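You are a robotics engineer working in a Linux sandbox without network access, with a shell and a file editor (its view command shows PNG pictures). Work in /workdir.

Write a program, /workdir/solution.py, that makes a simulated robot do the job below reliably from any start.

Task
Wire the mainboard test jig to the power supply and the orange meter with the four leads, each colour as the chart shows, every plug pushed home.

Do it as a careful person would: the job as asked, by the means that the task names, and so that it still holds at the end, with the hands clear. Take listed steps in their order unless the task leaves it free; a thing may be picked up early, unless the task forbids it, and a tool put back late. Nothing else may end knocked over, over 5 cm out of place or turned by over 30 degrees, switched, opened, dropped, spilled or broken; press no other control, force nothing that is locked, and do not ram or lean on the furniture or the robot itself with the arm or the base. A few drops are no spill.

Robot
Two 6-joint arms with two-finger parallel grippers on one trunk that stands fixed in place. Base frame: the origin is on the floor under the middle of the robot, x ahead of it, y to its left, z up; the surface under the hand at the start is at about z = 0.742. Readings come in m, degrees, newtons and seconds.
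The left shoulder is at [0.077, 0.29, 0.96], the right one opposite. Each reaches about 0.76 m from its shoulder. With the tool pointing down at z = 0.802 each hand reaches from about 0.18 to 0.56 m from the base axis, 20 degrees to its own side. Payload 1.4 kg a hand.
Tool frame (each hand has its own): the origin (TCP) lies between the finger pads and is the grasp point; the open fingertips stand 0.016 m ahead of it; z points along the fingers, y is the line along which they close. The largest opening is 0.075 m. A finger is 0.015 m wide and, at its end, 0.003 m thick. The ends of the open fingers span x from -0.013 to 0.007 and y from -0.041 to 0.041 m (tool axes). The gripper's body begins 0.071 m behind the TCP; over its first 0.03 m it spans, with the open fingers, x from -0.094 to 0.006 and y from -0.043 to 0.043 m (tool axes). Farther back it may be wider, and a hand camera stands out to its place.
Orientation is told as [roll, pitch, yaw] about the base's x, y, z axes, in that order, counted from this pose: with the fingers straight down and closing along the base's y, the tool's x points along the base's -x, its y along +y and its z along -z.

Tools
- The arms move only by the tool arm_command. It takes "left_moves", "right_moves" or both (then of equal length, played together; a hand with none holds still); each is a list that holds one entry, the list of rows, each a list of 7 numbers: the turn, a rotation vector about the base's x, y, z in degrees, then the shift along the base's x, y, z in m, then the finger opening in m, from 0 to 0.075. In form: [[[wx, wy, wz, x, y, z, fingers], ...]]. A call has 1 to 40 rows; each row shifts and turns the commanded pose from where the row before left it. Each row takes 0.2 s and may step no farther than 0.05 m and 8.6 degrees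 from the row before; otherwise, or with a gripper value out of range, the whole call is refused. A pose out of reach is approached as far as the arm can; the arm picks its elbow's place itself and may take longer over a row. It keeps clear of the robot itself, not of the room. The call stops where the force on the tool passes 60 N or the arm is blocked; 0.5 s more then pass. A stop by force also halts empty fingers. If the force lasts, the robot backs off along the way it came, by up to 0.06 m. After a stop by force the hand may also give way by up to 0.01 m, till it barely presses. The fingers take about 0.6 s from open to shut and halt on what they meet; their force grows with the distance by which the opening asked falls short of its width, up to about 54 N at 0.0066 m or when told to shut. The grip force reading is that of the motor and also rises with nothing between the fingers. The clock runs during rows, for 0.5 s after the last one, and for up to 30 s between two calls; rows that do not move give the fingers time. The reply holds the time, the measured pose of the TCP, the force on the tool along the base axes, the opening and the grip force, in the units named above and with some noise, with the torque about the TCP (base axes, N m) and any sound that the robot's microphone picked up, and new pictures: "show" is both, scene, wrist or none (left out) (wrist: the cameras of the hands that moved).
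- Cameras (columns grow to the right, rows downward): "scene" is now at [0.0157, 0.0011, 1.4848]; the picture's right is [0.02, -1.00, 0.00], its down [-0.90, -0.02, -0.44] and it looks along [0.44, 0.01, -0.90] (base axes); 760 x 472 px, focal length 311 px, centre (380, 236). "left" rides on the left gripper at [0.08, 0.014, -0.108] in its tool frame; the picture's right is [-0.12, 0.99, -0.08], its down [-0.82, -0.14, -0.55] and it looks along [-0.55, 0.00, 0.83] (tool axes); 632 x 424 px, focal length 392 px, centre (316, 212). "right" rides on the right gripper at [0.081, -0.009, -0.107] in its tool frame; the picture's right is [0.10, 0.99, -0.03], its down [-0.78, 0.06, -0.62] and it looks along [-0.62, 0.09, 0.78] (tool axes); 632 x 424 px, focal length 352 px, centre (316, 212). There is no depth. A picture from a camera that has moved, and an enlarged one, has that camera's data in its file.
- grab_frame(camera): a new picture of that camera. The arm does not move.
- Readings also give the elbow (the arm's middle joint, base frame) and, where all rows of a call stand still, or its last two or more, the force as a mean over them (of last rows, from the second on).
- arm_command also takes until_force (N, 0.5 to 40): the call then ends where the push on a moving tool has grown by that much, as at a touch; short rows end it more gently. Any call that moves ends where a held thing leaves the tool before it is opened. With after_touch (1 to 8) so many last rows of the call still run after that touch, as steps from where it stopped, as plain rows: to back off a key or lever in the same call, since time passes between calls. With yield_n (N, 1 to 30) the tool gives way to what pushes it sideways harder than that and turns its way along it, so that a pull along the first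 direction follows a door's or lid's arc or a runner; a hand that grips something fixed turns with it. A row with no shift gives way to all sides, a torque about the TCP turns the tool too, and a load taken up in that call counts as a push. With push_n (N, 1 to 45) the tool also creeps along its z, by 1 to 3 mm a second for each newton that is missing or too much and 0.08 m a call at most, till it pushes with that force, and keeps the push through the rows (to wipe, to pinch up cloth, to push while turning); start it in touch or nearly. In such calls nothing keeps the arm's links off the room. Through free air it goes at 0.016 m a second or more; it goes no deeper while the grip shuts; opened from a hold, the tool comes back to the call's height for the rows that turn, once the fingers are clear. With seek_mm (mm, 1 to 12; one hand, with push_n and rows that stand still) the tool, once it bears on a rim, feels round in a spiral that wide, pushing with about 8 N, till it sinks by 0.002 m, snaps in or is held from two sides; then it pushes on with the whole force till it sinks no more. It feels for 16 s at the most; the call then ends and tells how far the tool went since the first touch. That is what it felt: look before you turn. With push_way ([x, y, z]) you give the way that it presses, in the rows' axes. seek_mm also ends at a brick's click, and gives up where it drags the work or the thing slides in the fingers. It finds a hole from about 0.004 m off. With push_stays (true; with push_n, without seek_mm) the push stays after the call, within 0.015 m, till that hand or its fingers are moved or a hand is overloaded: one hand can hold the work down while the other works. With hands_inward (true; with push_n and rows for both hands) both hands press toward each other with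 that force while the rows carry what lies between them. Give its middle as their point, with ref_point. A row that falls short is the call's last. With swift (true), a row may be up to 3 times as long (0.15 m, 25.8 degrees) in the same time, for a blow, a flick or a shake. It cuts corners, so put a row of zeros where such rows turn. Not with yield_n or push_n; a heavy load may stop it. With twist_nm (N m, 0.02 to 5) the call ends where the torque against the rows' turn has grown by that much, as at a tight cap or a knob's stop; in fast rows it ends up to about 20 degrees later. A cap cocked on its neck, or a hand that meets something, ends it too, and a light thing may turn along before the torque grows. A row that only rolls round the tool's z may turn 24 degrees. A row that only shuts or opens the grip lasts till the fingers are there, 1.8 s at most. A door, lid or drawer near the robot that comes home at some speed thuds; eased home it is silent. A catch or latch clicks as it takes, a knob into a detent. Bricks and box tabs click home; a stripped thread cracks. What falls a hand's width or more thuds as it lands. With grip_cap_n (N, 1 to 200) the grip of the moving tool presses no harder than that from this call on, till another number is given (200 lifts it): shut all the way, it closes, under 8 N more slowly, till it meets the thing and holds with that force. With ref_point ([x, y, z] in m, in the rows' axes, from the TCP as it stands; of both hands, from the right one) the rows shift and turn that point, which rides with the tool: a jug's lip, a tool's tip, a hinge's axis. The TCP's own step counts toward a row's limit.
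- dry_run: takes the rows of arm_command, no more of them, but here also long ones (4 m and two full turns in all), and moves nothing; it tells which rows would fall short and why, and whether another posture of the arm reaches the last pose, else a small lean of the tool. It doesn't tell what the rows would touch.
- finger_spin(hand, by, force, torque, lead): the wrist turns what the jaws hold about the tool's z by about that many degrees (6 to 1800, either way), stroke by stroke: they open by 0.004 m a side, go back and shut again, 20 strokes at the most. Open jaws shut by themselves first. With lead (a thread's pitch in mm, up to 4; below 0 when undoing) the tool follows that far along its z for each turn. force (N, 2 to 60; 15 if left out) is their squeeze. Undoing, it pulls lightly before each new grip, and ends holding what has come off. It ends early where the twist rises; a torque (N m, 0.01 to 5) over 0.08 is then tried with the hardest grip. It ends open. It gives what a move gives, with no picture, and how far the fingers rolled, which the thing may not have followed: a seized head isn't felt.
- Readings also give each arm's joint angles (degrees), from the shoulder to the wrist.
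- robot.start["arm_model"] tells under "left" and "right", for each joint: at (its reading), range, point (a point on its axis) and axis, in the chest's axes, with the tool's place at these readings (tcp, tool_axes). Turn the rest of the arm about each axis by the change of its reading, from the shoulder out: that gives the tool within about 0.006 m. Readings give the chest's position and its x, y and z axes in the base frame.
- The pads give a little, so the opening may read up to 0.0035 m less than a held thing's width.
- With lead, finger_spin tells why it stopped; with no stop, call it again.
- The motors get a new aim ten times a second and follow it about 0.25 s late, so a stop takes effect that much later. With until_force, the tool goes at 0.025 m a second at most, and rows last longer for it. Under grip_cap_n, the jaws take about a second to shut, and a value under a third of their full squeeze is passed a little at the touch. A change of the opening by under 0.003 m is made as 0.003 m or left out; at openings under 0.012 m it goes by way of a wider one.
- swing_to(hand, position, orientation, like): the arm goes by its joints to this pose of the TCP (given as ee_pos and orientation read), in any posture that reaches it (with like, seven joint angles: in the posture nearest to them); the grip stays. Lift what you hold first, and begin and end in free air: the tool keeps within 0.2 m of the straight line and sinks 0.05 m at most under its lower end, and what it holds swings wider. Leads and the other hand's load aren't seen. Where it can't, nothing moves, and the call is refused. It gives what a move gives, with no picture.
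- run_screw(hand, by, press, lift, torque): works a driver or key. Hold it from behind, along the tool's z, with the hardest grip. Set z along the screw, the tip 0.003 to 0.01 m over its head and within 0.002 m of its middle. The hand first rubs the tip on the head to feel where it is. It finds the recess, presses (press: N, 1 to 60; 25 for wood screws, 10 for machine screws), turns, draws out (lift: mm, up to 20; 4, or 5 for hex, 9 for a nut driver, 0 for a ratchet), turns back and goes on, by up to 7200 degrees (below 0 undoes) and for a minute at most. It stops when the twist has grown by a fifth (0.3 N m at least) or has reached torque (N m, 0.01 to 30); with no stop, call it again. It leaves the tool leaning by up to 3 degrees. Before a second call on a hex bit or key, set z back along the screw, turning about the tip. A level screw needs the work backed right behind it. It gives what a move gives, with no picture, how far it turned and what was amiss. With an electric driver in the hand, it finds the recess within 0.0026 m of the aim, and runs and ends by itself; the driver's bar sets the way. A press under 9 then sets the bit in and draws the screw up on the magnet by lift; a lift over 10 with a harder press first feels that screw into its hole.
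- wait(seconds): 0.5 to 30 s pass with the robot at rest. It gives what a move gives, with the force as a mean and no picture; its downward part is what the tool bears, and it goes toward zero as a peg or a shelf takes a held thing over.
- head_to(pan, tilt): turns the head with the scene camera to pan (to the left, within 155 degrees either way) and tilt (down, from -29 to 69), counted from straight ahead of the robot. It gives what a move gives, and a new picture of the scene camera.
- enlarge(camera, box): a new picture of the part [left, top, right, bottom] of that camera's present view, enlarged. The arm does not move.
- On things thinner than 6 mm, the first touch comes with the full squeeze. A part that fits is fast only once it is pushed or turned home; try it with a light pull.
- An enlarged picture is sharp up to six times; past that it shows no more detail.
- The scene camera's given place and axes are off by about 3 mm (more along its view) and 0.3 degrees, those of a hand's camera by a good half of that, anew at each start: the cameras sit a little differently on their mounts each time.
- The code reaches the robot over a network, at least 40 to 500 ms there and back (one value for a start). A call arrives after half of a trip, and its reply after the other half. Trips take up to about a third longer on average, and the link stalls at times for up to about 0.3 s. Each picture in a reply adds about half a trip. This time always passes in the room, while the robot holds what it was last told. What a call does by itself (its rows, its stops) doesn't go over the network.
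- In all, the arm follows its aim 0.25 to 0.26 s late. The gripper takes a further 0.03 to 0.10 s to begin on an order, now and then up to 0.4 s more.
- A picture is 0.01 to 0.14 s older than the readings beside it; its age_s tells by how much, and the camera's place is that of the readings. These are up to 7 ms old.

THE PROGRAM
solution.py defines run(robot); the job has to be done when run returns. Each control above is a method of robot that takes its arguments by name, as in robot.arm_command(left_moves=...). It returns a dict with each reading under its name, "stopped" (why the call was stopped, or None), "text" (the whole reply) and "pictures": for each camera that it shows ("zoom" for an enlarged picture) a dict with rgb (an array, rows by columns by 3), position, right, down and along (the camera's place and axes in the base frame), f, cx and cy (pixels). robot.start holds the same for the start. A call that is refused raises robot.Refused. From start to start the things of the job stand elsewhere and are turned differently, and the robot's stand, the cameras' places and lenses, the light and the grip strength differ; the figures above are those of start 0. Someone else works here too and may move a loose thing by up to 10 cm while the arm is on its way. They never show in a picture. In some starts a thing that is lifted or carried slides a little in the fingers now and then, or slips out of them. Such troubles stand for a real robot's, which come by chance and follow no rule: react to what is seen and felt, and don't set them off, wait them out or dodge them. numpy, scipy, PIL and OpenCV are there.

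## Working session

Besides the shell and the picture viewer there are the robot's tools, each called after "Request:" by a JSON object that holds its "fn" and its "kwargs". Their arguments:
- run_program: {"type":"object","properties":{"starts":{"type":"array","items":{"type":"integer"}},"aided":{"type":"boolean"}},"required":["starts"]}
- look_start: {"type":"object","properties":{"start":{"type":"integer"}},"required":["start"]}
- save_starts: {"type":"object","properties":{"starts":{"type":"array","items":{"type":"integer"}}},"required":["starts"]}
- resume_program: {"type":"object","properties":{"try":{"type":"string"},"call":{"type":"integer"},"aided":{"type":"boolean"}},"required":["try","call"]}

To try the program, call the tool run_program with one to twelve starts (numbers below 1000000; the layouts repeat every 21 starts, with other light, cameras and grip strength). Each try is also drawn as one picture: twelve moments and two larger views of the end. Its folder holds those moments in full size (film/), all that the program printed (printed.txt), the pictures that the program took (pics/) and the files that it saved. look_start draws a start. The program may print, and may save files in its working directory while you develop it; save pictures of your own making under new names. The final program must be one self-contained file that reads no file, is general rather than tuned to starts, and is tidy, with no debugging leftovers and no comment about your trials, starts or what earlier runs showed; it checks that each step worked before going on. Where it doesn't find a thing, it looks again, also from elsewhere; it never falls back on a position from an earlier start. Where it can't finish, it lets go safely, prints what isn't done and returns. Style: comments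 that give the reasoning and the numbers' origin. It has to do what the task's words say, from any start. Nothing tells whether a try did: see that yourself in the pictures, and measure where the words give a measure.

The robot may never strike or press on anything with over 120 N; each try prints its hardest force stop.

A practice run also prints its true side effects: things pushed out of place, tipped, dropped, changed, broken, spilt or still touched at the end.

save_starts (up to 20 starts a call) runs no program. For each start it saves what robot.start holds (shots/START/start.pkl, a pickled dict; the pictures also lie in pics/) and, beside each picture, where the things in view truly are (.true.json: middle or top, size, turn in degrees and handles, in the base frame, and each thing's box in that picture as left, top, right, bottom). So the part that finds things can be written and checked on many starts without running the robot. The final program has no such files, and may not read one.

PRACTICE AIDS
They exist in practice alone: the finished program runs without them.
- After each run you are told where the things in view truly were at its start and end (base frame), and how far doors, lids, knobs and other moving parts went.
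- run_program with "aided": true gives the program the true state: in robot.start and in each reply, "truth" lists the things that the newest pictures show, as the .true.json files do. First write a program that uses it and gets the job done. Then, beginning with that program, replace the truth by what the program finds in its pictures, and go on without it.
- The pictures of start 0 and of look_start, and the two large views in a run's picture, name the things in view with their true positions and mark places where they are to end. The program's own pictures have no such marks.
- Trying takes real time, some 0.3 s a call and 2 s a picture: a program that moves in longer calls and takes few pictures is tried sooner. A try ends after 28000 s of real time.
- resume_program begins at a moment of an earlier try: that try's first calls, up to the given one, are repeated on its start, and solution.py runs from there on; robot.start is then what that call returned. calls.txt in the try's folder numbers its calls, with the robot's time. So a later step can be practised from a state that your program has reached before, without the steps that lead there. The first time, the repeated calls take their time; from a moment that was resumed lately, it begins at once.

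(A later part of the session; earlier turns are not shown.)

```bash
cd /workdir && wc -l src/*.py && cat src/j_job.py
```

```text
   170 src/a_geom.py
   105 src/b_kin.py
   139 src/c_arm.py
   163 src/d_see.py
   293 src/e_bench.py
   142 src/f_plan.py
   136 src/g_calib.py
    58 src/h_hold.py
   377 src/i_skill.py
   314 src/j_job.py
  1897 total
# ---------------------------------------------------------------- the job


# `lifts` are the places over which a loose lead is to be held up. `options` are the good ways into the socket, and
# `insertion` is the one to take, or None if the plug is first to be laid ready for them.
Task = namedtuple('Task', 'cost name plug lifts options insertion')


class Job:
    def __init__(self, robot):
        self.link = Link(robot)
        self.bench = Bench(self.link)
        self.pilots = [Pilot(Arm(self.link, side), self.bench) for side in ('left', 'right')]
        self.pilots[0].mate, self.pilots[1].mate = self.pilots[::-1]
        self.random = np.random.default_rng(0)
        self.wiring, self.tries, self.wipes, self.turns = {}, Counter(), Counter(), 0
        self.failures = Counter()       # for each socket, how many of the latest tries in a row have gone wrong

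    def look(self, points, focal, understand):
        """Take pictures of the points until they are understood, with the head turned another way each time."""
        for pan in (0, 20, -20):
            try:
                return understand(self.bench.photograph(points, focal, pan))
            except Failed as trouble:
                print(f'Looking again: {trouble}.')
        raise Failed('the pictures could not be made sense of')

    def prepare(self):
        bench = self.bench
        for pilot in self.pilots:
            pilot.arm.move([Arm.PARK])
            calibrate_mount(pilot.arm)
        ahead = np.transpose(grid(np.arange(0.2, 0.76, 0.05), np.arange(-0.55, 0.56, 0.05), [bench.height]))
        self.look(ahead, 1150, bench.find_fixtures)
        self.wiring = self.look(bench.chart.points()[::50, ::50], 700, bench.read_chart)
        self.survey()
        calibrate(self.pilots, bench)
        self.look([bench.sockets[name].panel.origin for name in SOCKET_NAMES[3:]], 1150, bench.find_fixtures)
        self.survey()
        self.supply_at_first = bench.supply

    def survey(self):
        self.look(self.bench.ground().points()[::50, ::50], 1150, self.bench.survey)

    def partner(self, name):
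        """The socket for the other end of the same lead."""
        return next(other for other in self.wiring if self.wiring[other] == self.wiring[name] and other != name)

    def side(self, name):
        """-1 for a socket whose lead goes to the supply on the left, 1 if it goes to the meter on the right."""
        return -1 if 'supply' in name + self.partner(name) else 1

    def open_sockets(self):
        """The sockets whose turn it is. The jig is screwed down and comes first; the light meter comes last,
        when little is left to do that could pull at it. A socket that keeps failing is put off, then given up."""
        def rank(name):
            return self.tries[name] // 8, ['jig', 'supply', 'meter'].index(name.split()[0])

        names = [name for name in self.wiring if name not in self.bench.wired and self.tries[name] < 16]
        return [name for name in names if rank(name) == min(map(rank, names))]

    def trail(self, name):
        """Points from which a lead is to hang on its way to this socket, so that its lower plug comes to lie in the
        open on the lead's own side, with the cable straight and in front of the devices."""
        bench, colour = self.bench, self.wiring[name]
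        places = self.random.uniform(MAT.low, MAT.high, (3000, 3)) * [1, 1, 0]
        spots = bench.frame.world(places[self.side(name) * places[:, 0] > 0.1])
        front = pierce(bench.sockets[name].panel.world([0, -0.11, 0]), UP, bench.frame)
        free = bench.free_ground(colour, np.linspace(spots, (spots + front) / 2, 10))
        cost = 5 * np.maximum(0.06 - free[0], 0) + np.maximum(0.03 - free, 0).mean(0)
        cost += np.abs(norm(spots - front) - 0.28) - 0.3 * np.abs(bench.frame.local(spots)[:, 0])
        cost += 3 * np.maximum(0.14 - norm(spots - bench.supply.origin), 0)     # its tall case would bar the hand
        spot = spots[cost.argmin()]
        return [spot + along * (front - spot) + height * LEAD_LENGTH * UP
                for along, height in ((0, 1.1), (0.1, 0.78), (0.75, 0.45))]

    def resting_places(self, plug, options=(), avoid=()):
        """Poses on the mat round a plug, as middles and azimuths, and the cost of its lying there.

        A plug springs back by about 0.02 m and 25 degrees when it is let go. So it is not enough that one of
        the insertions can take it as it is laid: the poses round that one have to do too."""
        bench = self.bench
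        x, _, z = bench.frame.local(plug.middle)
        starts = np.maximum(MAT.low[:2], [x - 0.3, -1]) + self.random.uniform(0, 0.025, 2)
        ranges = (np.arange(starts[0], min(x + 0.3, MAT.high[0]), 0.025), np.arange(starts[1], MAT.high[1], 0.025),
                  plug.azimuth + np.arange(0, 360, 20) * DEG)
        xs, ys, azimuths = grid(*ranges)
        middles, ready = bench.frame.world(np.c_[xs, ys, z + 0 * xs]), np.zeros(len(xs), bool)
        for option in options:
            ready[~ready] = can_take(option.pilot, option.hold, middles[~ready], azimuths[~ready])
        costs = 60 * np.maximum(0.04 - bench.free_ground(plug.colour, middles), 0)
        costs += 100 * np.maximum(0.03 - bench.slack(plug.colour, middles), 0)
        for point in avoid:
            costs += 8 * np.maximum(0.035 - norm(middles - point), 0)
        # The wider blur leads toward good poses that one move does not reach.
        for weight, blur in ((6, [0.8, 0.8, 1.25]), (3, [4, 1, 3])):
            chance = ndimage.gaussian_filter(ready.reshape([len(values) for values in ranges]) * 1.0, blur,
                                             mode=['constant', 'constant', 'wrap'])
            costs += weight * (1 - chance.ravel())
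        return middles, azimuths, costs

    def choose_place(self, pilot, hold, plug, places):
        """The cost and the pose of the best of the resting places in which this hold can lay the plug."""
        middles, azimuths, costs = places
        # A plug that is led pin first draws its cable straight behind it, and then stays as it is laid.
        shifts = middles - plug.middle - 0.05 * heading(azimuths)
        costs = costs + 6 * norm(shifts) - 6 * np.minimum((shifts * heading(azimuths)).sum(1), 0)
        costs += 0.4 * wrapped(azimuths - plug.azimuth) ** 2
        held = middles + hold.origin[0] * heading(azimuths)
        costs += 60 * np.maximum(0.02 + MAT.distance(self.bench.frame.local(held)), 0)
        costs += 100 * np.maximum(-hold.origin[0] - self.bench.slack(plug.colour, held), 0)
        for some in np.array_split(np.argsort(costs), 20)[:12]:
            some = some[can_take(pilot, hold, middles[some], azimuths[some])]
            if len(some):
                return costs[some[0]], Frame.level(middles[some[0]], azimuths[some[0]])
        return np.inf, None

    def grips(self, plug):
        """Ways to take hold of a lead's end, as (cost, the plug as if its cable were straight, how far behind it)."""
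        bench, course = self.bench, self.bench.course(plug)

        def cost(point, azimuth, width):
            misses = sum(norm(miss - point) < 0.02 for miss in bench.misses)
            return bench.crowding(plug.colour, point, azimuth, width) / 30 + 3 * misses

        grips = [(cost(plug.middle, plug.azimuth, PLUG_WIDTH), plug, 0)] if plug.score else []
        seen = sample(bench.maps[plug.colour], bench.ground().pixel(course))
        lengths = np.cumsum(norm(np.diff(course, axis=0)))
        # What is missing of a lead whose plug does not show may hang over the bench's edge. An arch takes up 0.045 m.
        missing = LEAD_LENGTH - 0.045 * len(bench.anchors(plug.colour)) - lengths.max(initial=0)
        hidden = 0 if plug.score else np.clip(missing, 0, 0.12)
        for i in range(15, len(course) - 15, 8):
            back, azimuth = lengths[i] + hidden, azimuth_of(course[i - 15] - course[i + 15])
            if 0.035 < lengths[i] < 0.19 and seen[i - 15:i + 15].mean() > 0.8:
                grips.append((1 + 15 * back + cost(course[i], azimuth, 4 * MM),
                              plug._replace(middle=course[i] + back * heading(azimuth), azimuth=azimuth), back))
        return grips

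    def lay_ready(self, plug, options, whim):
        """Move a plug that cannot be taken for its socket as it lies, by its body or else by its cable."""
        ways = [(cost + 0.01 * abs(lean) + whim * self.random.random(), pilot, end, back,
                 hold_at(lean * DEG, camera_ahead, back, self.bench.scale * PLUG_WIDTH))
                for cost, end, back in self.grips(plug)
                for pilot, camera_ahead, lean in itertools.product(self.pilots, (True, False), (0, 25, -25))]
        # Beyond its first 0.16 m the cable will stay where it lies, and the plug should not be laid on it.
        places, plans = self.resting_places(plug, options, avoid=self.bench.course(plug)[200::10]), []
        for cost, pilot, end, back, hold in sorted(ways, key=lambda way: way[0]):
            if len(plans) < 8 and can_take(pilot, hold, end.middle, [end.azimuth])[0]:
                more, place = self.choose_place(pilot, hold, end, places)
                plans.append((cost + more, pilot, end, back, hold, place))
        cost, pilot, end, back, hold, place = min(plans, key=lambda plan: plan[0], default=[None] * 6)
        if not place:
            print('  rake')
            return rake(self.pilots, plug)
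        print('  stage', pilot.arm.side, round(cost, 2), round(back, 3), self.bench.frame.local([end.middle, place.origin])[:, :2].ravel().round(3), round(end.azimuth / DEG), round(azimuth_of(place.axes[:, 0]) / DEG))
        pick(pilot, end, hold, CABLE_READS if back else PLUG_READS)
        lay_down(pilot, place)

    def turn_to(self, colour):
        for pilot in self.pilots:
            pilot.colour = colour

    def options(self, name):
        """The good ways into a socket, the best first. Each failure makes the choice wider."""
        self.turn_to(self.wiring[name])
        toward = unit(self.bench.sockets[self.partner(name)].panel.origin - self.bench.sockets[name].panel.origin)
        options = sorted((option for pilot in self.pilots for option in insertions(pilot, name, toward)),
                         key=lambda option: option.cost)
        return [option for option in options if option.cost < options[0].cost + 1 + 0.3 * self.tries[name]]

    def supply_turn(self, names):
        """By how much the supply has to be turned for a hand to get at these sockets.

        In all it stays within 22 degrees and 0.044 m of where it stood, clear of the 30 and 0.05 that are allowed."""
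        bench, supply, first, costs = self.bench, self.bench.supply, self.supply_at_first, {}
        middle = SUPPLY_SIZE * [0, 0.5, 0]
        for angle in np.array([0, -4, 4, -8, 8, -14, 14]) * DEG:
            bench.place_supply(supply @ Frame.level(SUPPLY_PIVOT, angle) @ Frame.level(-SUPPLY_PIVOT, 0))
            turned = abs(azimuth_of(bench.supply.axes[:, 0] @ first.axes))
            shifted = norm(bench.supply.world(middle) - first.world(middle))
            if not costs or (costs[0] > 4 and self.turns < 5 and turned < 22 * DEG and shifted < 0.044):
                worst = max(min((option.cost for option in self.options(name)), default=20) for name in names)
                costs[angle] = worst + (angle != 0) * (2.5 + 4 * abs(angle) + 300 * max(shifted - 0.03, 0))
        bench.place_supply(supply)
        return min(costs, key=costs.get)

    def tasks(self, name):
        """What could be done next for this socket, one task for each loose plug of its colour."""
        bench, colour, options = self.bench, self.wiring[name], self.options(name)
        trail = [] if bench.anchors(colour) else self.trail(name)
        for plug in bench.plugs:
            if plug.colour == colour and options:
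                course, free = bench.course(plug), bench.uncovered(plug)
                covered = 1 - len(free) / len(course)
                # Cables that lie on this one ride up on its far plug by a hand's length before they slide off,
                # and that should be well away from the bench's edge.
                x, y, _ = bench.frame.local(free[-1])
                top = bench.frame.world([x, np.clip(y, -0.14, -0.1), LEAD_LENGTH + 0.07 + 0.18 * (covered > 0)])
                lifts = trail and [top, *trail]
                crowding = bench.crowding(colour, plug.middle, plug.azimuth, PLUG_WIDTH)
                # Of two sockets, the one goes first that the other's lead will arch over.
                cost = (covered > 0) + 4 * covered + min(crowding / 30, 3) + 0.5 * self.tries[name] + self.failures[name]
                cost += {'jig GND': 1, 'jig REF': 1, 'meter V': 3}.get(name, 0)
                # A plug in front of the supply goes before another one is plugged in above it.
                cost -= 3 * ('supply' in name and norm(plug.middle - bench.supply.origin) < 0.08)
                print('   task', name, bench.frame.local(plug.middle)[:2].round(2), round(plug.azimuth / DEG), 'covered %.1f' % covered, 'crowd', crowding, round(cost, 1))
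                # An arm that has to stretch beyond 0.5 m cannot hold a lead up as high as it should.
                extras = np.array([option.cost + sum(10 * max(norm((spot - option.pilot.arm.foot)[:2]) - 0.5, 0)
                                                     for spot in lifts) for option in options])
                good = [option._replace(cost=extra) for option, extra in zip(options, extras - extras.min())
                        if extra < 2]
                # Where it has failed twice running, the plug had better lie somewhere else.
                yield Task(cost + (-1 if self.failures[name] % 3 == 2 else 2), name, plug, lifts, good, None)
                for option in good:
                    if (plug.score and crowding <= 20 + 10 * self.tries[name] and
                            can_take(option.pilot, option.hold, plug.middle, [plug.azimuth])[0]):
                        extra = self.random.uniform(0, 2) if self.failures[name] else option.cost
                        yield Task(cost + (option.cost + extra) / 2, name, plug, lifts, good, option)

    def work_on(self, task):
        """Plug the task's socket, or else lay its plug ready for that."""
        bench, name, insertion = self.bench, task.name, task.insertion
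        self.turn_to(task.plug.colour)
        print(name, task.plug.colour, bench.frame.local(task.plug.middle)[:2].round(2), insertion and (insertion.pilot.arm.side, round(insertion.cost, 1), insertion.hold.axes[0].round(2)))
        cable = 'supply' not in name and self.wipes[name] < 2 and bench.cable_over(name, task.plug.colour)
        if cable:       # what still seems to lie there after two wipes arches high above the socket
            self.wipes[name] += 1
            print('  wipe', cable)
            return wipe_off(self.pilots, *cable)
        if not insertion:
            return self.lay_ready(task.plug, task.options, whim=0.3 + min(self.failures[name], 3))
        pilot = insertion.pilot
        pick(pilot, task.plug, insertion.hold, PLUG_READS)
        # The leads lie woven together, and would hook into each other once both their ends were in. So a loose
        # one is peeled up, lifted free, and trailed down again on its own side on the way to the socket.
        for top in task.lifts:
            dangle(pilot, top)
        hole = sight_socket(insertion, name)
        if hole is None and 'supply' in name and self.tries[name] % 2:
            raise Failed('it was not seen where it had been')
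        if pilot.arm.read('grip_width') < PLUG_READS[0]:
            raise Failed('the plug has slipped from the fingers')
        pin = Pin(insertion, bench.sockets[name].panel.origin if hole is None else hole, 5 + self.tries[name] / 3)
        bench.snapped[name] = pin.insert(twist=40 if 'supply' in name else 14)
        bench.wired[name] = task.plug.colour

    def put_down(self, pilot):
        """Lay what the hand holds on free ground nearby."""
        if pilot.arm.grip(0) < CABLE_READS[0]:
            pilot.hold = None
            return
        held = pilot.arm.frame() @ pilot.hold.inverse()
        below = pierce(held.origin, UP, self.bench.ground().frame)
        plug = Plug(pilot.colour, below, azimuth_of(held.axes[:, 1]) - 90 * DEG, 1)
        _, place = self.choose_place(pilot, pilot.hold, plug, self.resting_places(plug))
        if not place:
            raise Failed(f'no place was found for the {pilot.colour} lead')
        lay_down(pilot, place)

    def clear_away(self):
        """Lay down whatever is held, and park. A hand that cannot lay its lead down lets go where it is."""
        for attempt, pilot in itertools.product(range(6), self.pilots):
            try:
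                if pilot.hold and attempt < 3:
                    self.put_down(pilot)
                if pilot.arm.opening == 0:
                    pilot.arm.grip(JAW_GAP)
                pilot.hold = None
                if not pilot.parked():
                    pilot.hop(Arm.PARK)
            except Failed as trouble:
                print(f'Clearing away: {trouble}.')

    def step(self):
        """Do the most promising thing for the sockets whose turn it is."""
        names = self.open_sockets()
        angle = 'supply' in names[0] and self.supply_turn(names)
        tasks = [] if angle else [task for name in names for task in self.tasks(name)]
        task = min(tasks, key=lambda task: task.cost, default=None)
        name = task.name if task else names[0]
        self.tries[name] += 1
        try:
            if angle:
                print('turning supply', angle / DEG)
                self.turns += 1
                turn_supply(self.pilots, angle)
            elif task:
                self.work_on(task)
            else:
                raise Failed('neither arm reaches it')
            self.failures[name] = 0
        except Failed as trouble:
            self.failures[name] += 1
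            print(f'{name}: {trouble}.')
        self.clear_away()
        self.survey()

    def report(self):
        doubts = [f'{name} has no plug' if name not in self.bench.wired else
                  f'the plug in {name} was not heard to snap home' if not self.bench.snapped[name] else
                  f'the plug in {name} was not seen at the end' if name in self.bench.unseen else None
                  for name in self.wiring] or ['the chart was not read']
        print(f"Not done: {'; '.join(filter(None, doubts))}." if any(doubts) else 'All eight plugs are home.')


def run(robot):
    job = Job(robot)
    try:
        job.prepare()
        while job.open_sockets():
            job.step()
    except Failed as trouble:
        print(f'Giving up: {trouble}.')
    job.report()
```

```bash
cd /workdir && cat src/i_skill.py
```

```text
# ---------------------------------------------------------------- handling

# The finger openings that go with a good grip. A plug is square, and may be caught by its faces or by its edges.
PLUG_READS, CABLE_READS = (9 * MM, 17.5 * MM), (0.4 * MM, 5 * MM)
BEND = 0.55     # mm per N by which the fingers stay behind where the motors read them when they press sideways
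INWARD = np.array([1.0, 0, 0])
TOUCH = 2.5 * INWARD        # half of what makes the supply slide


def descend(pilot, grasp, lowest):
    """Lower the hand to a height over the grasp, or until it is held up; returns the height that it has come to."""
    arm = pilot.arm
    pilot.hop(arm.reach(grasp.moved(HOVER * UP)))
    arm.approach([grasp.moved(height * MM * UP) for height in (42, 30, 21, 15)])
    height = np.inf
    for aim in np.arange(11 * MM, lowest - MM, -3 * MM):
        arm.press([grasp.moved(aim * UP)])
        before, height = height, (arm.frame().origin - grasp.origin)[2]
        # Higher up than the bench can be, a hand that only lags is more likely held by a joint's friction.
        if height > aim + 2 * MM and (height < 4 * MM or before - height < MM):
            break
    print('  touch', round(aim * 1e3), ((arm.frame().origin - grasp.origin) * 1e3).round(1), arm.read('wrist_force'))
    arm.press([grasp.moved((height - MM) * UP)])
    return height


def pick(pilot, plug, hold, widths):
    """Take a lead with that hold. The fingertips are set on the bench, which fixes the height of the grip."""
    arm, grasp = pilot.arm, Frame.level(plug.middle, plug.azimuth) @ hold
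    arm.opening = JAW_GAP
    if descend(pilot, grasp, -4 * MM) < 7 * MM:     # they may stand on a cable, but on nothing thicker
        pilot.hold = hold
        arm.grip(0)
    width = arm.read('grip_width')
    print('  grip', width, ((arm.frame().origin - grasp.origin) * 1e3).round(1), arm.read('wrist_force'))
    with_cable = width > 13 * MM and pilot.bench.crowding(plug.colour, plug.middle, plug.azimuth, PLUG_WIDTH) > 8
    if with_cable or not widths[0] < width < widths[1]:
        arm.grip(JAW_GAP)
        pilot.hold = None
    arm.press([grasp.moved(share * HOVER * UP) for share in (0.3, 0.6, 1)])
    if not pilot.hold:
        pilot.bench.misses.append(grasp.world(FINGERTIPS))
        raise Failed(f'the fingers stayed {width / MM:.1f} mm apart and did not get the {plug.colour} lead')


def lay_down(pilot, place):
    """Lay the held plug on the bench in the pose `place`."""
    grasp = place @ pilot.hold
    descend(pilot, grasp, 2 * MM)
    pilot.arm.grip(JAW_GAP)
    pilot.hold = None
    pilot.arm.press([grasp.moved(share * HOVER * UP) for share in (0.3, 0.6, 1)])


def dangle(pilot, top):
    """Hold the lead so that its cable hangs down from that point, or as near to it as the arm can."""
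    arm, random, count = pilot.arm, pilot.random, 6000
    misses = random.normal(0, 1, (count, 3)) * random.uniform(0, 0.3, (count, 1)) ** 2
    tool = pilot.postures(top + misses, [30, -50, -110], [170, 50, 110])
    bend = apply(tool, pilot.hold.local([-0.055, 0, 0]))        # the cable turns down this far behind the held plug
    q = arm.solve(tool, top + misses - bend)
    # With the fingers raised, the cable would fall back over the hand.
    cost = 30 * norm(misses) + 15 * bend[:, 2] + 2 * np.maximum(tool[:, 2, 2], 0) + 0.5 * norm((q - arm.q)[:, 3:])
    cost += 200 * np.maximum(0.03 - pilot.room(q, PLUG_WIDTH), 0)
    best = cost.argmin()
    print('  dangle', pilot.bench.frame.local(top).round(2), misses[best].round(2), bend[best].round(2), np.degrees(q[best]).round(), tool[best, 2, 2].round(2))
    pilot.go(q[best])


def shove(pilots, spots, free=1):
    """Lead the shut fingertips along a level line of points, the first `free` of which are to touch no device.

    The hand leans as there is the most room. False if no arm can do it."""
    for pilot in pilots:
        arm, tools = pilot.arm, pilot.postures(np.tile(spots[0], (2000, 1)), [130, -35, -110], [220, 35, 110])
        room = np.where(arm.slack(arm.solve(tools, spots[-1] - tools @ FINGERTIPS)) > 5 * DEG, 1.0, -1)
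        for spot in [spots[0] + HOVER * UP, *spots[:free]]:
            tools, room = tools[room > 0], room[room > 0]
            if len(tools):
                room = np.minimum(room, pilot.room(arm.solve(tools, spot - tools @ FINGERTIPS), 0))
        if np.any(room > 0):
            poses = [Frame(spot - tools[room.argmax()] @ FINGERTIPS, tools[room.argmax()]) for spot in spots]
            arm.opening = 0
            pilot.hop(arm.reach(poses[0].moved(HOVER * UP)))
            arm.approach([poses[0].moved(share * HOVER * UP) for share in (0.6, 0.35, 0.2)])
            halfway = poses[len(poses) // 2]
            arm.press(poses + [halfway, halfway.moved(HOVER * UP)])
            return True
    return False


def turn_supply(pilots, angle):
    """Turn the supply about its rear by pushing its side near the front, as low as may be so that it does not tip."""
    bench = pilots[0].bench
    # Under the 4 N that it takes, the fingertips stay about 0.018 m behind their aim.
    pushes = np.linspace(-0.02, 0.018 + SUPPLY_PIVOT[1] * abs(angle), 8) - bench.scale * SUPPLY_SIZE[0] / 2
    if not any(shove(pilots, [bench.supply.world([np.sign(angle) * push, 0.012, height]) for push in pushes])
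               for height in (0.04, 0.07, 0.1)):
        raise Failed('neither arm can turn the supply')


def rake(pilots, plug):
    """Draw a plug out into the open by its sleeve, body or pin: shut fingers get in where open ones do not."""
    bench, random = pilots[0].bench, pilots[0].random
    lines = [plug.middle + along * MM * heading(plug.azimuth) - 2 * MM * UP +
             np.outer(np.linspace(-gap * MM, 0.09, 8), heading(plug.azimuth + way * DEG))
             for along, gap in ((-22, 12), (0, 16), (22, 12)) for way in (-120, -90, -60, 60, 90, 120)]
    lines.sort(key=lambda line: -bench.free_ground(plug.colour, line).sum() * random.uniform(0.7, 1))
    if not any(shove(pilots, line) for line in lines[:9]):
        raise Failed(f'no way was found to get at the {plug.colour} plug')


def wipe_off(pilots, point, azimuth):
    """Push a cable sideways off a panel, and as nearly as may be toward the mat's middle, which gives it slack."""
    ways = heading(azimuth + np.array([-135, -110, -90, -70, -45, 45, 70, 90, 110, 135]) * DEG)
    ways = ways[np.argsort(ways @ (point - pilots[0].bench.frame.world([0, -0.15, 0])))]
    if not any(shove(pilots, point - 2 * MM * UP + np.outer(np.linspace(-0.012, length, 8), way), free=8)
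               for length in (0.07, 0.025) for way in ways):
        raise Failed('the cable that lies across it is out of reach')


def hold_down_supply(pilot):
    """Bear down on the supply's top with the shut fingertips, which more than doubles what it takes to slide it.

    Returns the hand's pose, or None if it cannot get there."""
    arm, bench = pilot.arm, pilot.bench
    _, depth, height = bench.scale * SUPPLY_SIZE
    spots = bench.supply.world(pilot.random.uniform([-0.03, 0.05, height], [0.03, depth - 0.02, height], (3000, 3)))
    tools = pilot.postures(spots, [120, -35, -110], [220, 35, 110])
    low, high = [arm.solve(tools, spots + rise * UP - tools @ FINGERTIPS) for rise in (0.015, HOVER)]
    # The robot keeps the arms' aims apart, and that of a pushing hand lies about 0.04 m beyond it.
    gap = pilot.gap_to_mate(*pilot.spheres(low, 0)) - 0.04
    gap[np.minimum(pilot.room(low, 0), pilot.room(high, 0)) < 0.01] = -1
    best = np.argmin(tools[:, 2, 2] - 20 * np.minimum(gap, 0.06))       # upright, if there is room
    print('    gap', gap[best], tools[best, 2, 2], np.degrees(low[best]).round(), bench.supply.local(spots[best]))
    if gap[best] < 0:
        return None
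    pose = Frame(spots[best] - tools[best] @ FINGERTIPS, tools[best])
    arm.opening = 0
    try:
        pilot.go(arm.reach(pose.moved(HOVER * UP)))
        arm.approach([pose.moved(share * HOVER * UP) for share in (0.6, 0.35, 0.2)])
        arm.press([pose])
        arm.press([pose], bench.supply.axes @ [0, -5, -25], FINGERTIPS)
    except Failed as trouble:
        print(f'The supply cannot be held down: {trouble}.')
        return None
    return pose


def sight_socket(insertion, name):
    """The socket's hole as the hand camera sees it, from a pose as near to the insertion's as shows it well."""
    pilot = insertion.pilot
    arm, bench, socket = pilot.arm, pilot.bench, pilot.bench.sockets[name]
    turns = pilot.random.normal(0, 1, (3000, 3)) * pilot.random.uniform(0, 0.9, (3000, 1))
    tool = Rotation.from_rotvec(turns).as_matrix() @ (insertion.pin @ insertion.hold).axes
    # 21 degrees off the tool's axis and 8 to one side, the view passes both the picture's edge and the held plug.
    aside = pilot.random.choice([-8, 8], len(tool)) * DEG
    sight = turn([0, 1, 0], -21 * DEG) @ turn([1, 0, 0], aside) @ UP
    distance = pilot.random.uniform(0.16, 0.26, len(tool))
    q = arm.solve(tool, socket.panel.origin - apply(tool, arm.mount.origin * [1, 0, 1] + distance[:, None] * sight))
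    squareness = -apply(tool, sight) @ socket.panel.axes[:, 2]
    cost = norm(turns) + 2 * distance + 10 * np.maximum(0.45 - squareness, 0) - 0.5 * squareness
    cost += 100 * np.maximum(0.012 - pilot.room(q, PLUG_WIDTH), 0)
    patch = Patch(socket.panel, (-0.02, 0.02), (-0.02, 0.02), 0.4 * MM)
    for _ in range(2):
        best = cost.argmin()
        pilot.go(q[best])
        views = arm.look(socket.panel.origin, 1200)
        for ring in find_rings(views, patch, bench.scale * RING_RADIUS):
            miss, ray = ring.point - socket.panel.origin, unit(ring.point - views[0].frame.origin)
            print('  ring', ring.colour, round(ring.score, 2), (miss * 1e3).round(1), ((miss - ray * (miss @ ray)) * 1e3).round(1))
            if ring.colour == socket.colour and ring.score > 0.45 and norm(miss) < 12 * MM:
                return ring.point - ray * (miss @ ray)      # along the ray the picture tells nothing
        cost[aside == aside[best]] += 1
    return None


class Pin:
    """The pin of a held plug at its socket.

    Its tip's place is counted in mm from the hole as seen: inward, across the fingers, and the way the fingers point."""

    def __init__(self, insertion, hole, leeway):
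        self.pilot, self.arm = insertion.pilot, insertion.pilot.arm
        self.tip = insertion.hold.local([self.pilot.bench.scale * (PLUG_LENGTH / 2 + PIN_LENGTH), 0, 0])
        self.tool = (insertion.pin @ insertion.hold).axes
        inward = insertion.pin.axes[:, 0]
        across = unit(np.cross(self.tool[:, 2], inward))
        self.hole = Frame(hole, np.transpose([inward, across, np.cross(inward, across)]))
        self.down = -UP @ self.hole.axes * (1 - INWARD)     # across the pin, so zero for an upright one
        self.level, self.supply = norm(self.down) > 0.5, self.pilot.bench.supply
        self.snaps, self.surface = self.arm.link.snaps, 0
        self.expected = (-leeway, 12)       # where the panel may be met; the arm bends, which makes it seem deeper
        self.deepest = PIN_LENGTH / MM + 3  # beyond this, the plug slips in the fingers or the device slides
        self.brace = None                   # the pose in which the other hand holds the device

    def pose(self, place, roll=0):
        axes = turn(self.hole.axes[:, 0], roll * DEG) @ self.tool
        return Frame(self.hole.world(np.multiply(place, MM)) - axes @ self.tip, axes)

    def place(self):
        return self.hole.local(self.arm.frame().world(self.tip)) / MM

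    def felt(self):
        """The force with which the tip presses, as far as the motors can tell."""
        return -np.array(self.arm.read('wrist_force')) @ self.hole.axes

    def press(self, place, force=np.zeros(3), rolls=(0,)):
        self.arm.press([self.pose(place, roll) for roll in rolls], self.hole.axes @ force, self.tip)
        print('    press', np.round(place, 1), '%g' % round(force[0], 1), '%g' % round(norm(force[1:]), 1), self.place().round(1), (np.array(self.arm.read('wrist_force')) @ self.hole.axes).round(0))
        return self.place()

    def snapped(self):
        return self.arm.link.snaps > self.snaps

    def land(self, lane, along):
        """Set the tip on the panel, which is where it stays behind its aim and a light push gets it no farther.

        It comes from high enough up that the joints' friction, worth up to 8 mm, is all taken up on the way."""
        self.arm.press([self.pose([depth, lane, along]) for depth in (-24, -15)])
        self.arm.approach([self.pose([depth, lane, along]) for depth in (-12, -9, -6.5)])
        for depth in range(-4, 15, 2):
            self.surface = self.press([depth, lane, along])[0]
            if depth > self.surface + 2.5 and self.press([self.surface, lane, along], TOUCH)[0] < self.surface + 1.5:
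                break
        if not self.expected[0] < self.surface < min(self.expected[1], depth - 2.5):
            self.press([-24, lane, along])
            raise Failed('the pin did not meet the panel where it should, so the plug or the panel has shifted')
        self.expected = (self.surface - 4, self.surface + 4)

    def sweep(self, lane, along):
        """Slide the tip over the panel; True if it seems to be caught.

        The tip slides the way the fingers point, which drives a caught pin in rather than out."""
        self.land(lane, along)
        aim, place, trail = np.array([self.surface, lane, along]), self.place(), []
        while True:
            before, place = place, self.press(aim, TOUCH)
            # A tip that sticks must not be forced on: 11 N turn the plug in the fingers. If it is on the hole's
            # bevel, a straight push sinks it; if not, it is lifted so that it catches up with its aim.
            if self.felt()[2] > 5 and place[0] - self.surface < 1.5:
                if self.press(place, 4 * INWARD, (6, -6, 0))[0] - self.surface > 2:
                    return True
                self.press(aim - 1.5 * INWARD)
                place = self.press(aim, TOUCH)
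            lag = aim[2] - place[2]
            trail.append([place[0], lag])
            self.surface, drag = np.median(trail[:-3] or trail[:1], axis=0)
            if (place[0] - self.surface > 1.5 and lag - drag > 2.5) or lag > 10:
                return True
            if place[2] - 0.6 * lag > 8:        # the arm bends, so the tip drags still farther behind than is read
                return False
            steer = 0.25 * np.clip(place[2] - before[2], 0, 2) * (lane - place[1])
            aim[1:] = np.clip(aim[1] + steer, lane - 3, lane + 3), aim[2] + 1.4

    def twists(self, span):
        """Rolls (degrees) that turn the plug to and fro through that span, or as much of it as there is room for."""
        slid = max(self.place()[0] - self.surface - PIN_LENGTH / MM, 0) if self.level else 0
        self.pilot.bench.place_supply(self.supply.moved(slid * MM * self.hole.axes[:, 0]))
        rolls = np.arange(-span, span + 1, 2)
        poses, middle = [self.pose([12 + slid, 0, 0], roll) for roll in rolls], len(rolls) // 2
        q = self.arm.solve(np.array([pose.axes for pose in poses]), np.array([pose.origin for pose in poses]))
        gaps = self.pilot.gaps(q, PLUG_WIDTH)
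        blocked = np.any(gaps < np.minimum(gaps[:, [middle]] - 2 * MM, -5 * MM), axis=0)     # the margins allow 5 mm
        blocked = (blocked | (self.arm.slack(q) < 3 * DEG)) & (np.abs(rolls) > 4)
        free = sorted(rolls[~blocked & (blocked.cumsum() == blocked.cumsum()[middle])], key=abs)[:middle + 1]
        ends = [0, max(free), min(free), 0]
        return np.concatenate([np.linspace(a, b, 2 + abs(b - a) // 7)[1:] for a, b in zip(ends, ends[1:])])

    def push(self, span):
        """Push ever harder until the plug snaps or it is plain that it will not. True if the pin is in the hole.

        The socket's spring takes up to about 20 N, but the supply slides under 5. So a level pin also bears down,
        the more so if the supply gives way. Twisting takes away the friction that this causes in the socket."""
        mouth = place = tip = self.place()
        down, fingers = self.down, self.tool[:, 2] @ self.hole.axes
        stiff = self.tool @ unit(self.arm.hand + self.tip) @ self.hole.axes
        force, share, relief, missed = 5, 0.8, 0, False
        print('    rolls', self.twists(span).min(), self.twists(span).max())
        for count in range(60):
            load = force * INWARD + (2 if self.brace else min(share * force, 28)) * down
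            aim = mouth + (place - mouth) * INWARD + ((place - mouth) @ down) * down
            try:
                place = self.press(aim, load - relief * stiff, self.twists(span))
            except Failed as trouble:
                print(f'Easing off: {trouble}.')
                break
            before, tip = tip, place - BEND * (load - (load @ fingers) * fingers)
            depth, gain, drop = tip[0] - self.surface, tip[0] - before[0], (tip - mouth) @ down
            # The first 7 mm of a socket are free, and it keeps a level pin from dropping.
            missed = (count > 1 and place[0] - self.surface < 4.5) or (drop > 5 and depth < 7)
            strained = force > 32 or norm(self.felt()) > 42     # the robot stops a move at 60 N
            if self.snapped() or missed or strained or drop > 9 or depth > self.deepest:
                break
            # On the line from the wrist to the tip, a millimetre's error makes 8 N; friction reads as up to 12.
            relief = max(relief + 0.7 * ((self.felt() - load) @ stiff - 12), 0)
            if depth > 13 and gain > 1:         # deeper than where a plug snaps: the supply is sliding
                share = min(share + 0.15, 1.4)
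            force = max(5, force * np.interp(gain, [0, 2.5, 5], [1.25, 1, 0.9]))
        self.press(tip, 1.5 * INWARD)
        return not missed

    def steady_supply(self):
        """Have the other hand hold the supply if it can. If not, the supply may slide for a while and is drawn back."""
        self.draw_back()
        self.brace = hold_down_supply(self.pilot.mate)
        self.deepest = self.place()[0] - self.surface + 25
        print('    brace', bool(self.brace))

    def draw_back(self):
        """Bring the supply back by its plug if it has slid away. Lifting a little eases it and locks the pin."""
        if self.brace:
            self.pilot.mate.arm.press([self.brace, self.brace.moved(HOVER * UP)])
        place = self.place()
        slid = place[0] - self.surface - PIN_LENGTH / MM
        if slid > 15:
            for back in np.arange(0, slid + 8, 8):
                self.press(place - back * INWARD, -3 * self.down)
            for force in (6, 1.5):          # seat the plug again
                self.press(self.place(), force * (INWARD + self.down), self.twists(14))

    def regrip(self):
        """Let the plug straighten itself in case it is wedged, and take it farther back in case the fingers are
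        what has met the panel."""
        place = self.place()
        if not self.level:      # an upright plug that has not snapped is 12 mm deep at most
            place[0] = min(place[0], self.surface + 12)
        self.deepest = max(self.deepest, place[0] - self.surface + 7)
        self.arm.grip(self.arm.read('grip_width') + 8 * MM)
        self.tip = self.tip + 3 * MM * self.hole.axes[:, 0] @ self.tool
        self.arm.approach(3 * [self.pose(place)])
        if self.arm.grip(0) < PLUG_READS[0]:
            self.let_go()
            raise Failed('the plug fell out of the socket')

    def let_go(self):
        self.arm.grip(self.arm.read('grip_width') + 8 * MM)
        self.pilot.hold = None
        hand = self.arm.frame()
        path = self.arm.solve(hand.axes, hand.world(np.outer([5, 12, 20, 30, 45, 60, 80, 100], -MM * UP)))
        free = self.pilot.room(path, self.arm.opening) > -5 * MM
        self.arm.move(path[:2 + np.argmin(np.r_[free[2:], False])])

    def enter(self, twist):
        """Search lane by lane. Where it was only friction that caught the tip, it is set down again farther on."""
        for lane in (0, 2.2, -2.2, 4.4, -4.4):      # a hole catches from about 1.7 mm off
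            along, caught = -10, True
            while caught and along < 5:
                caught = self.sweep(lane, along)
                if self.snapped() or (caught and self.push(twist)):
                    return
                along = max(along + 2.5, self.place()[2] - 3)
                self.press([-24, *self.place()[1:]])
        raise Failed('the pin did not find the hole')

    def insert(self, twist):
        """True if the plug went home; False if it is left in the socket short of that."""
        self.pilot.hop(self.arm.reach(self.pose([-24, 0, -10])))
        try:
            self.enter(twist)
            for remedy in [self.steady_supply, self.regrip] * 2 if self.level else [self.regrip] * 2:
                if not self.snapped():
                    remedy()
                    if not self.push(40):
                        self.press([-24, *self.place()[1:]])
                        raise Failed('the pin came out of the hole again')
            self.draw_back()
        except Failed as trouble:
            # A plug that is in has to be left there: pulling at it would lift the meter out of its cradle.
            if not self.pilot.hold or self.place()[0] < self.surface + 5:
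                raise
            print(f'Leaving the plug as it is: {trouble}.')
        self.let_go()
        return self.snapped()
```

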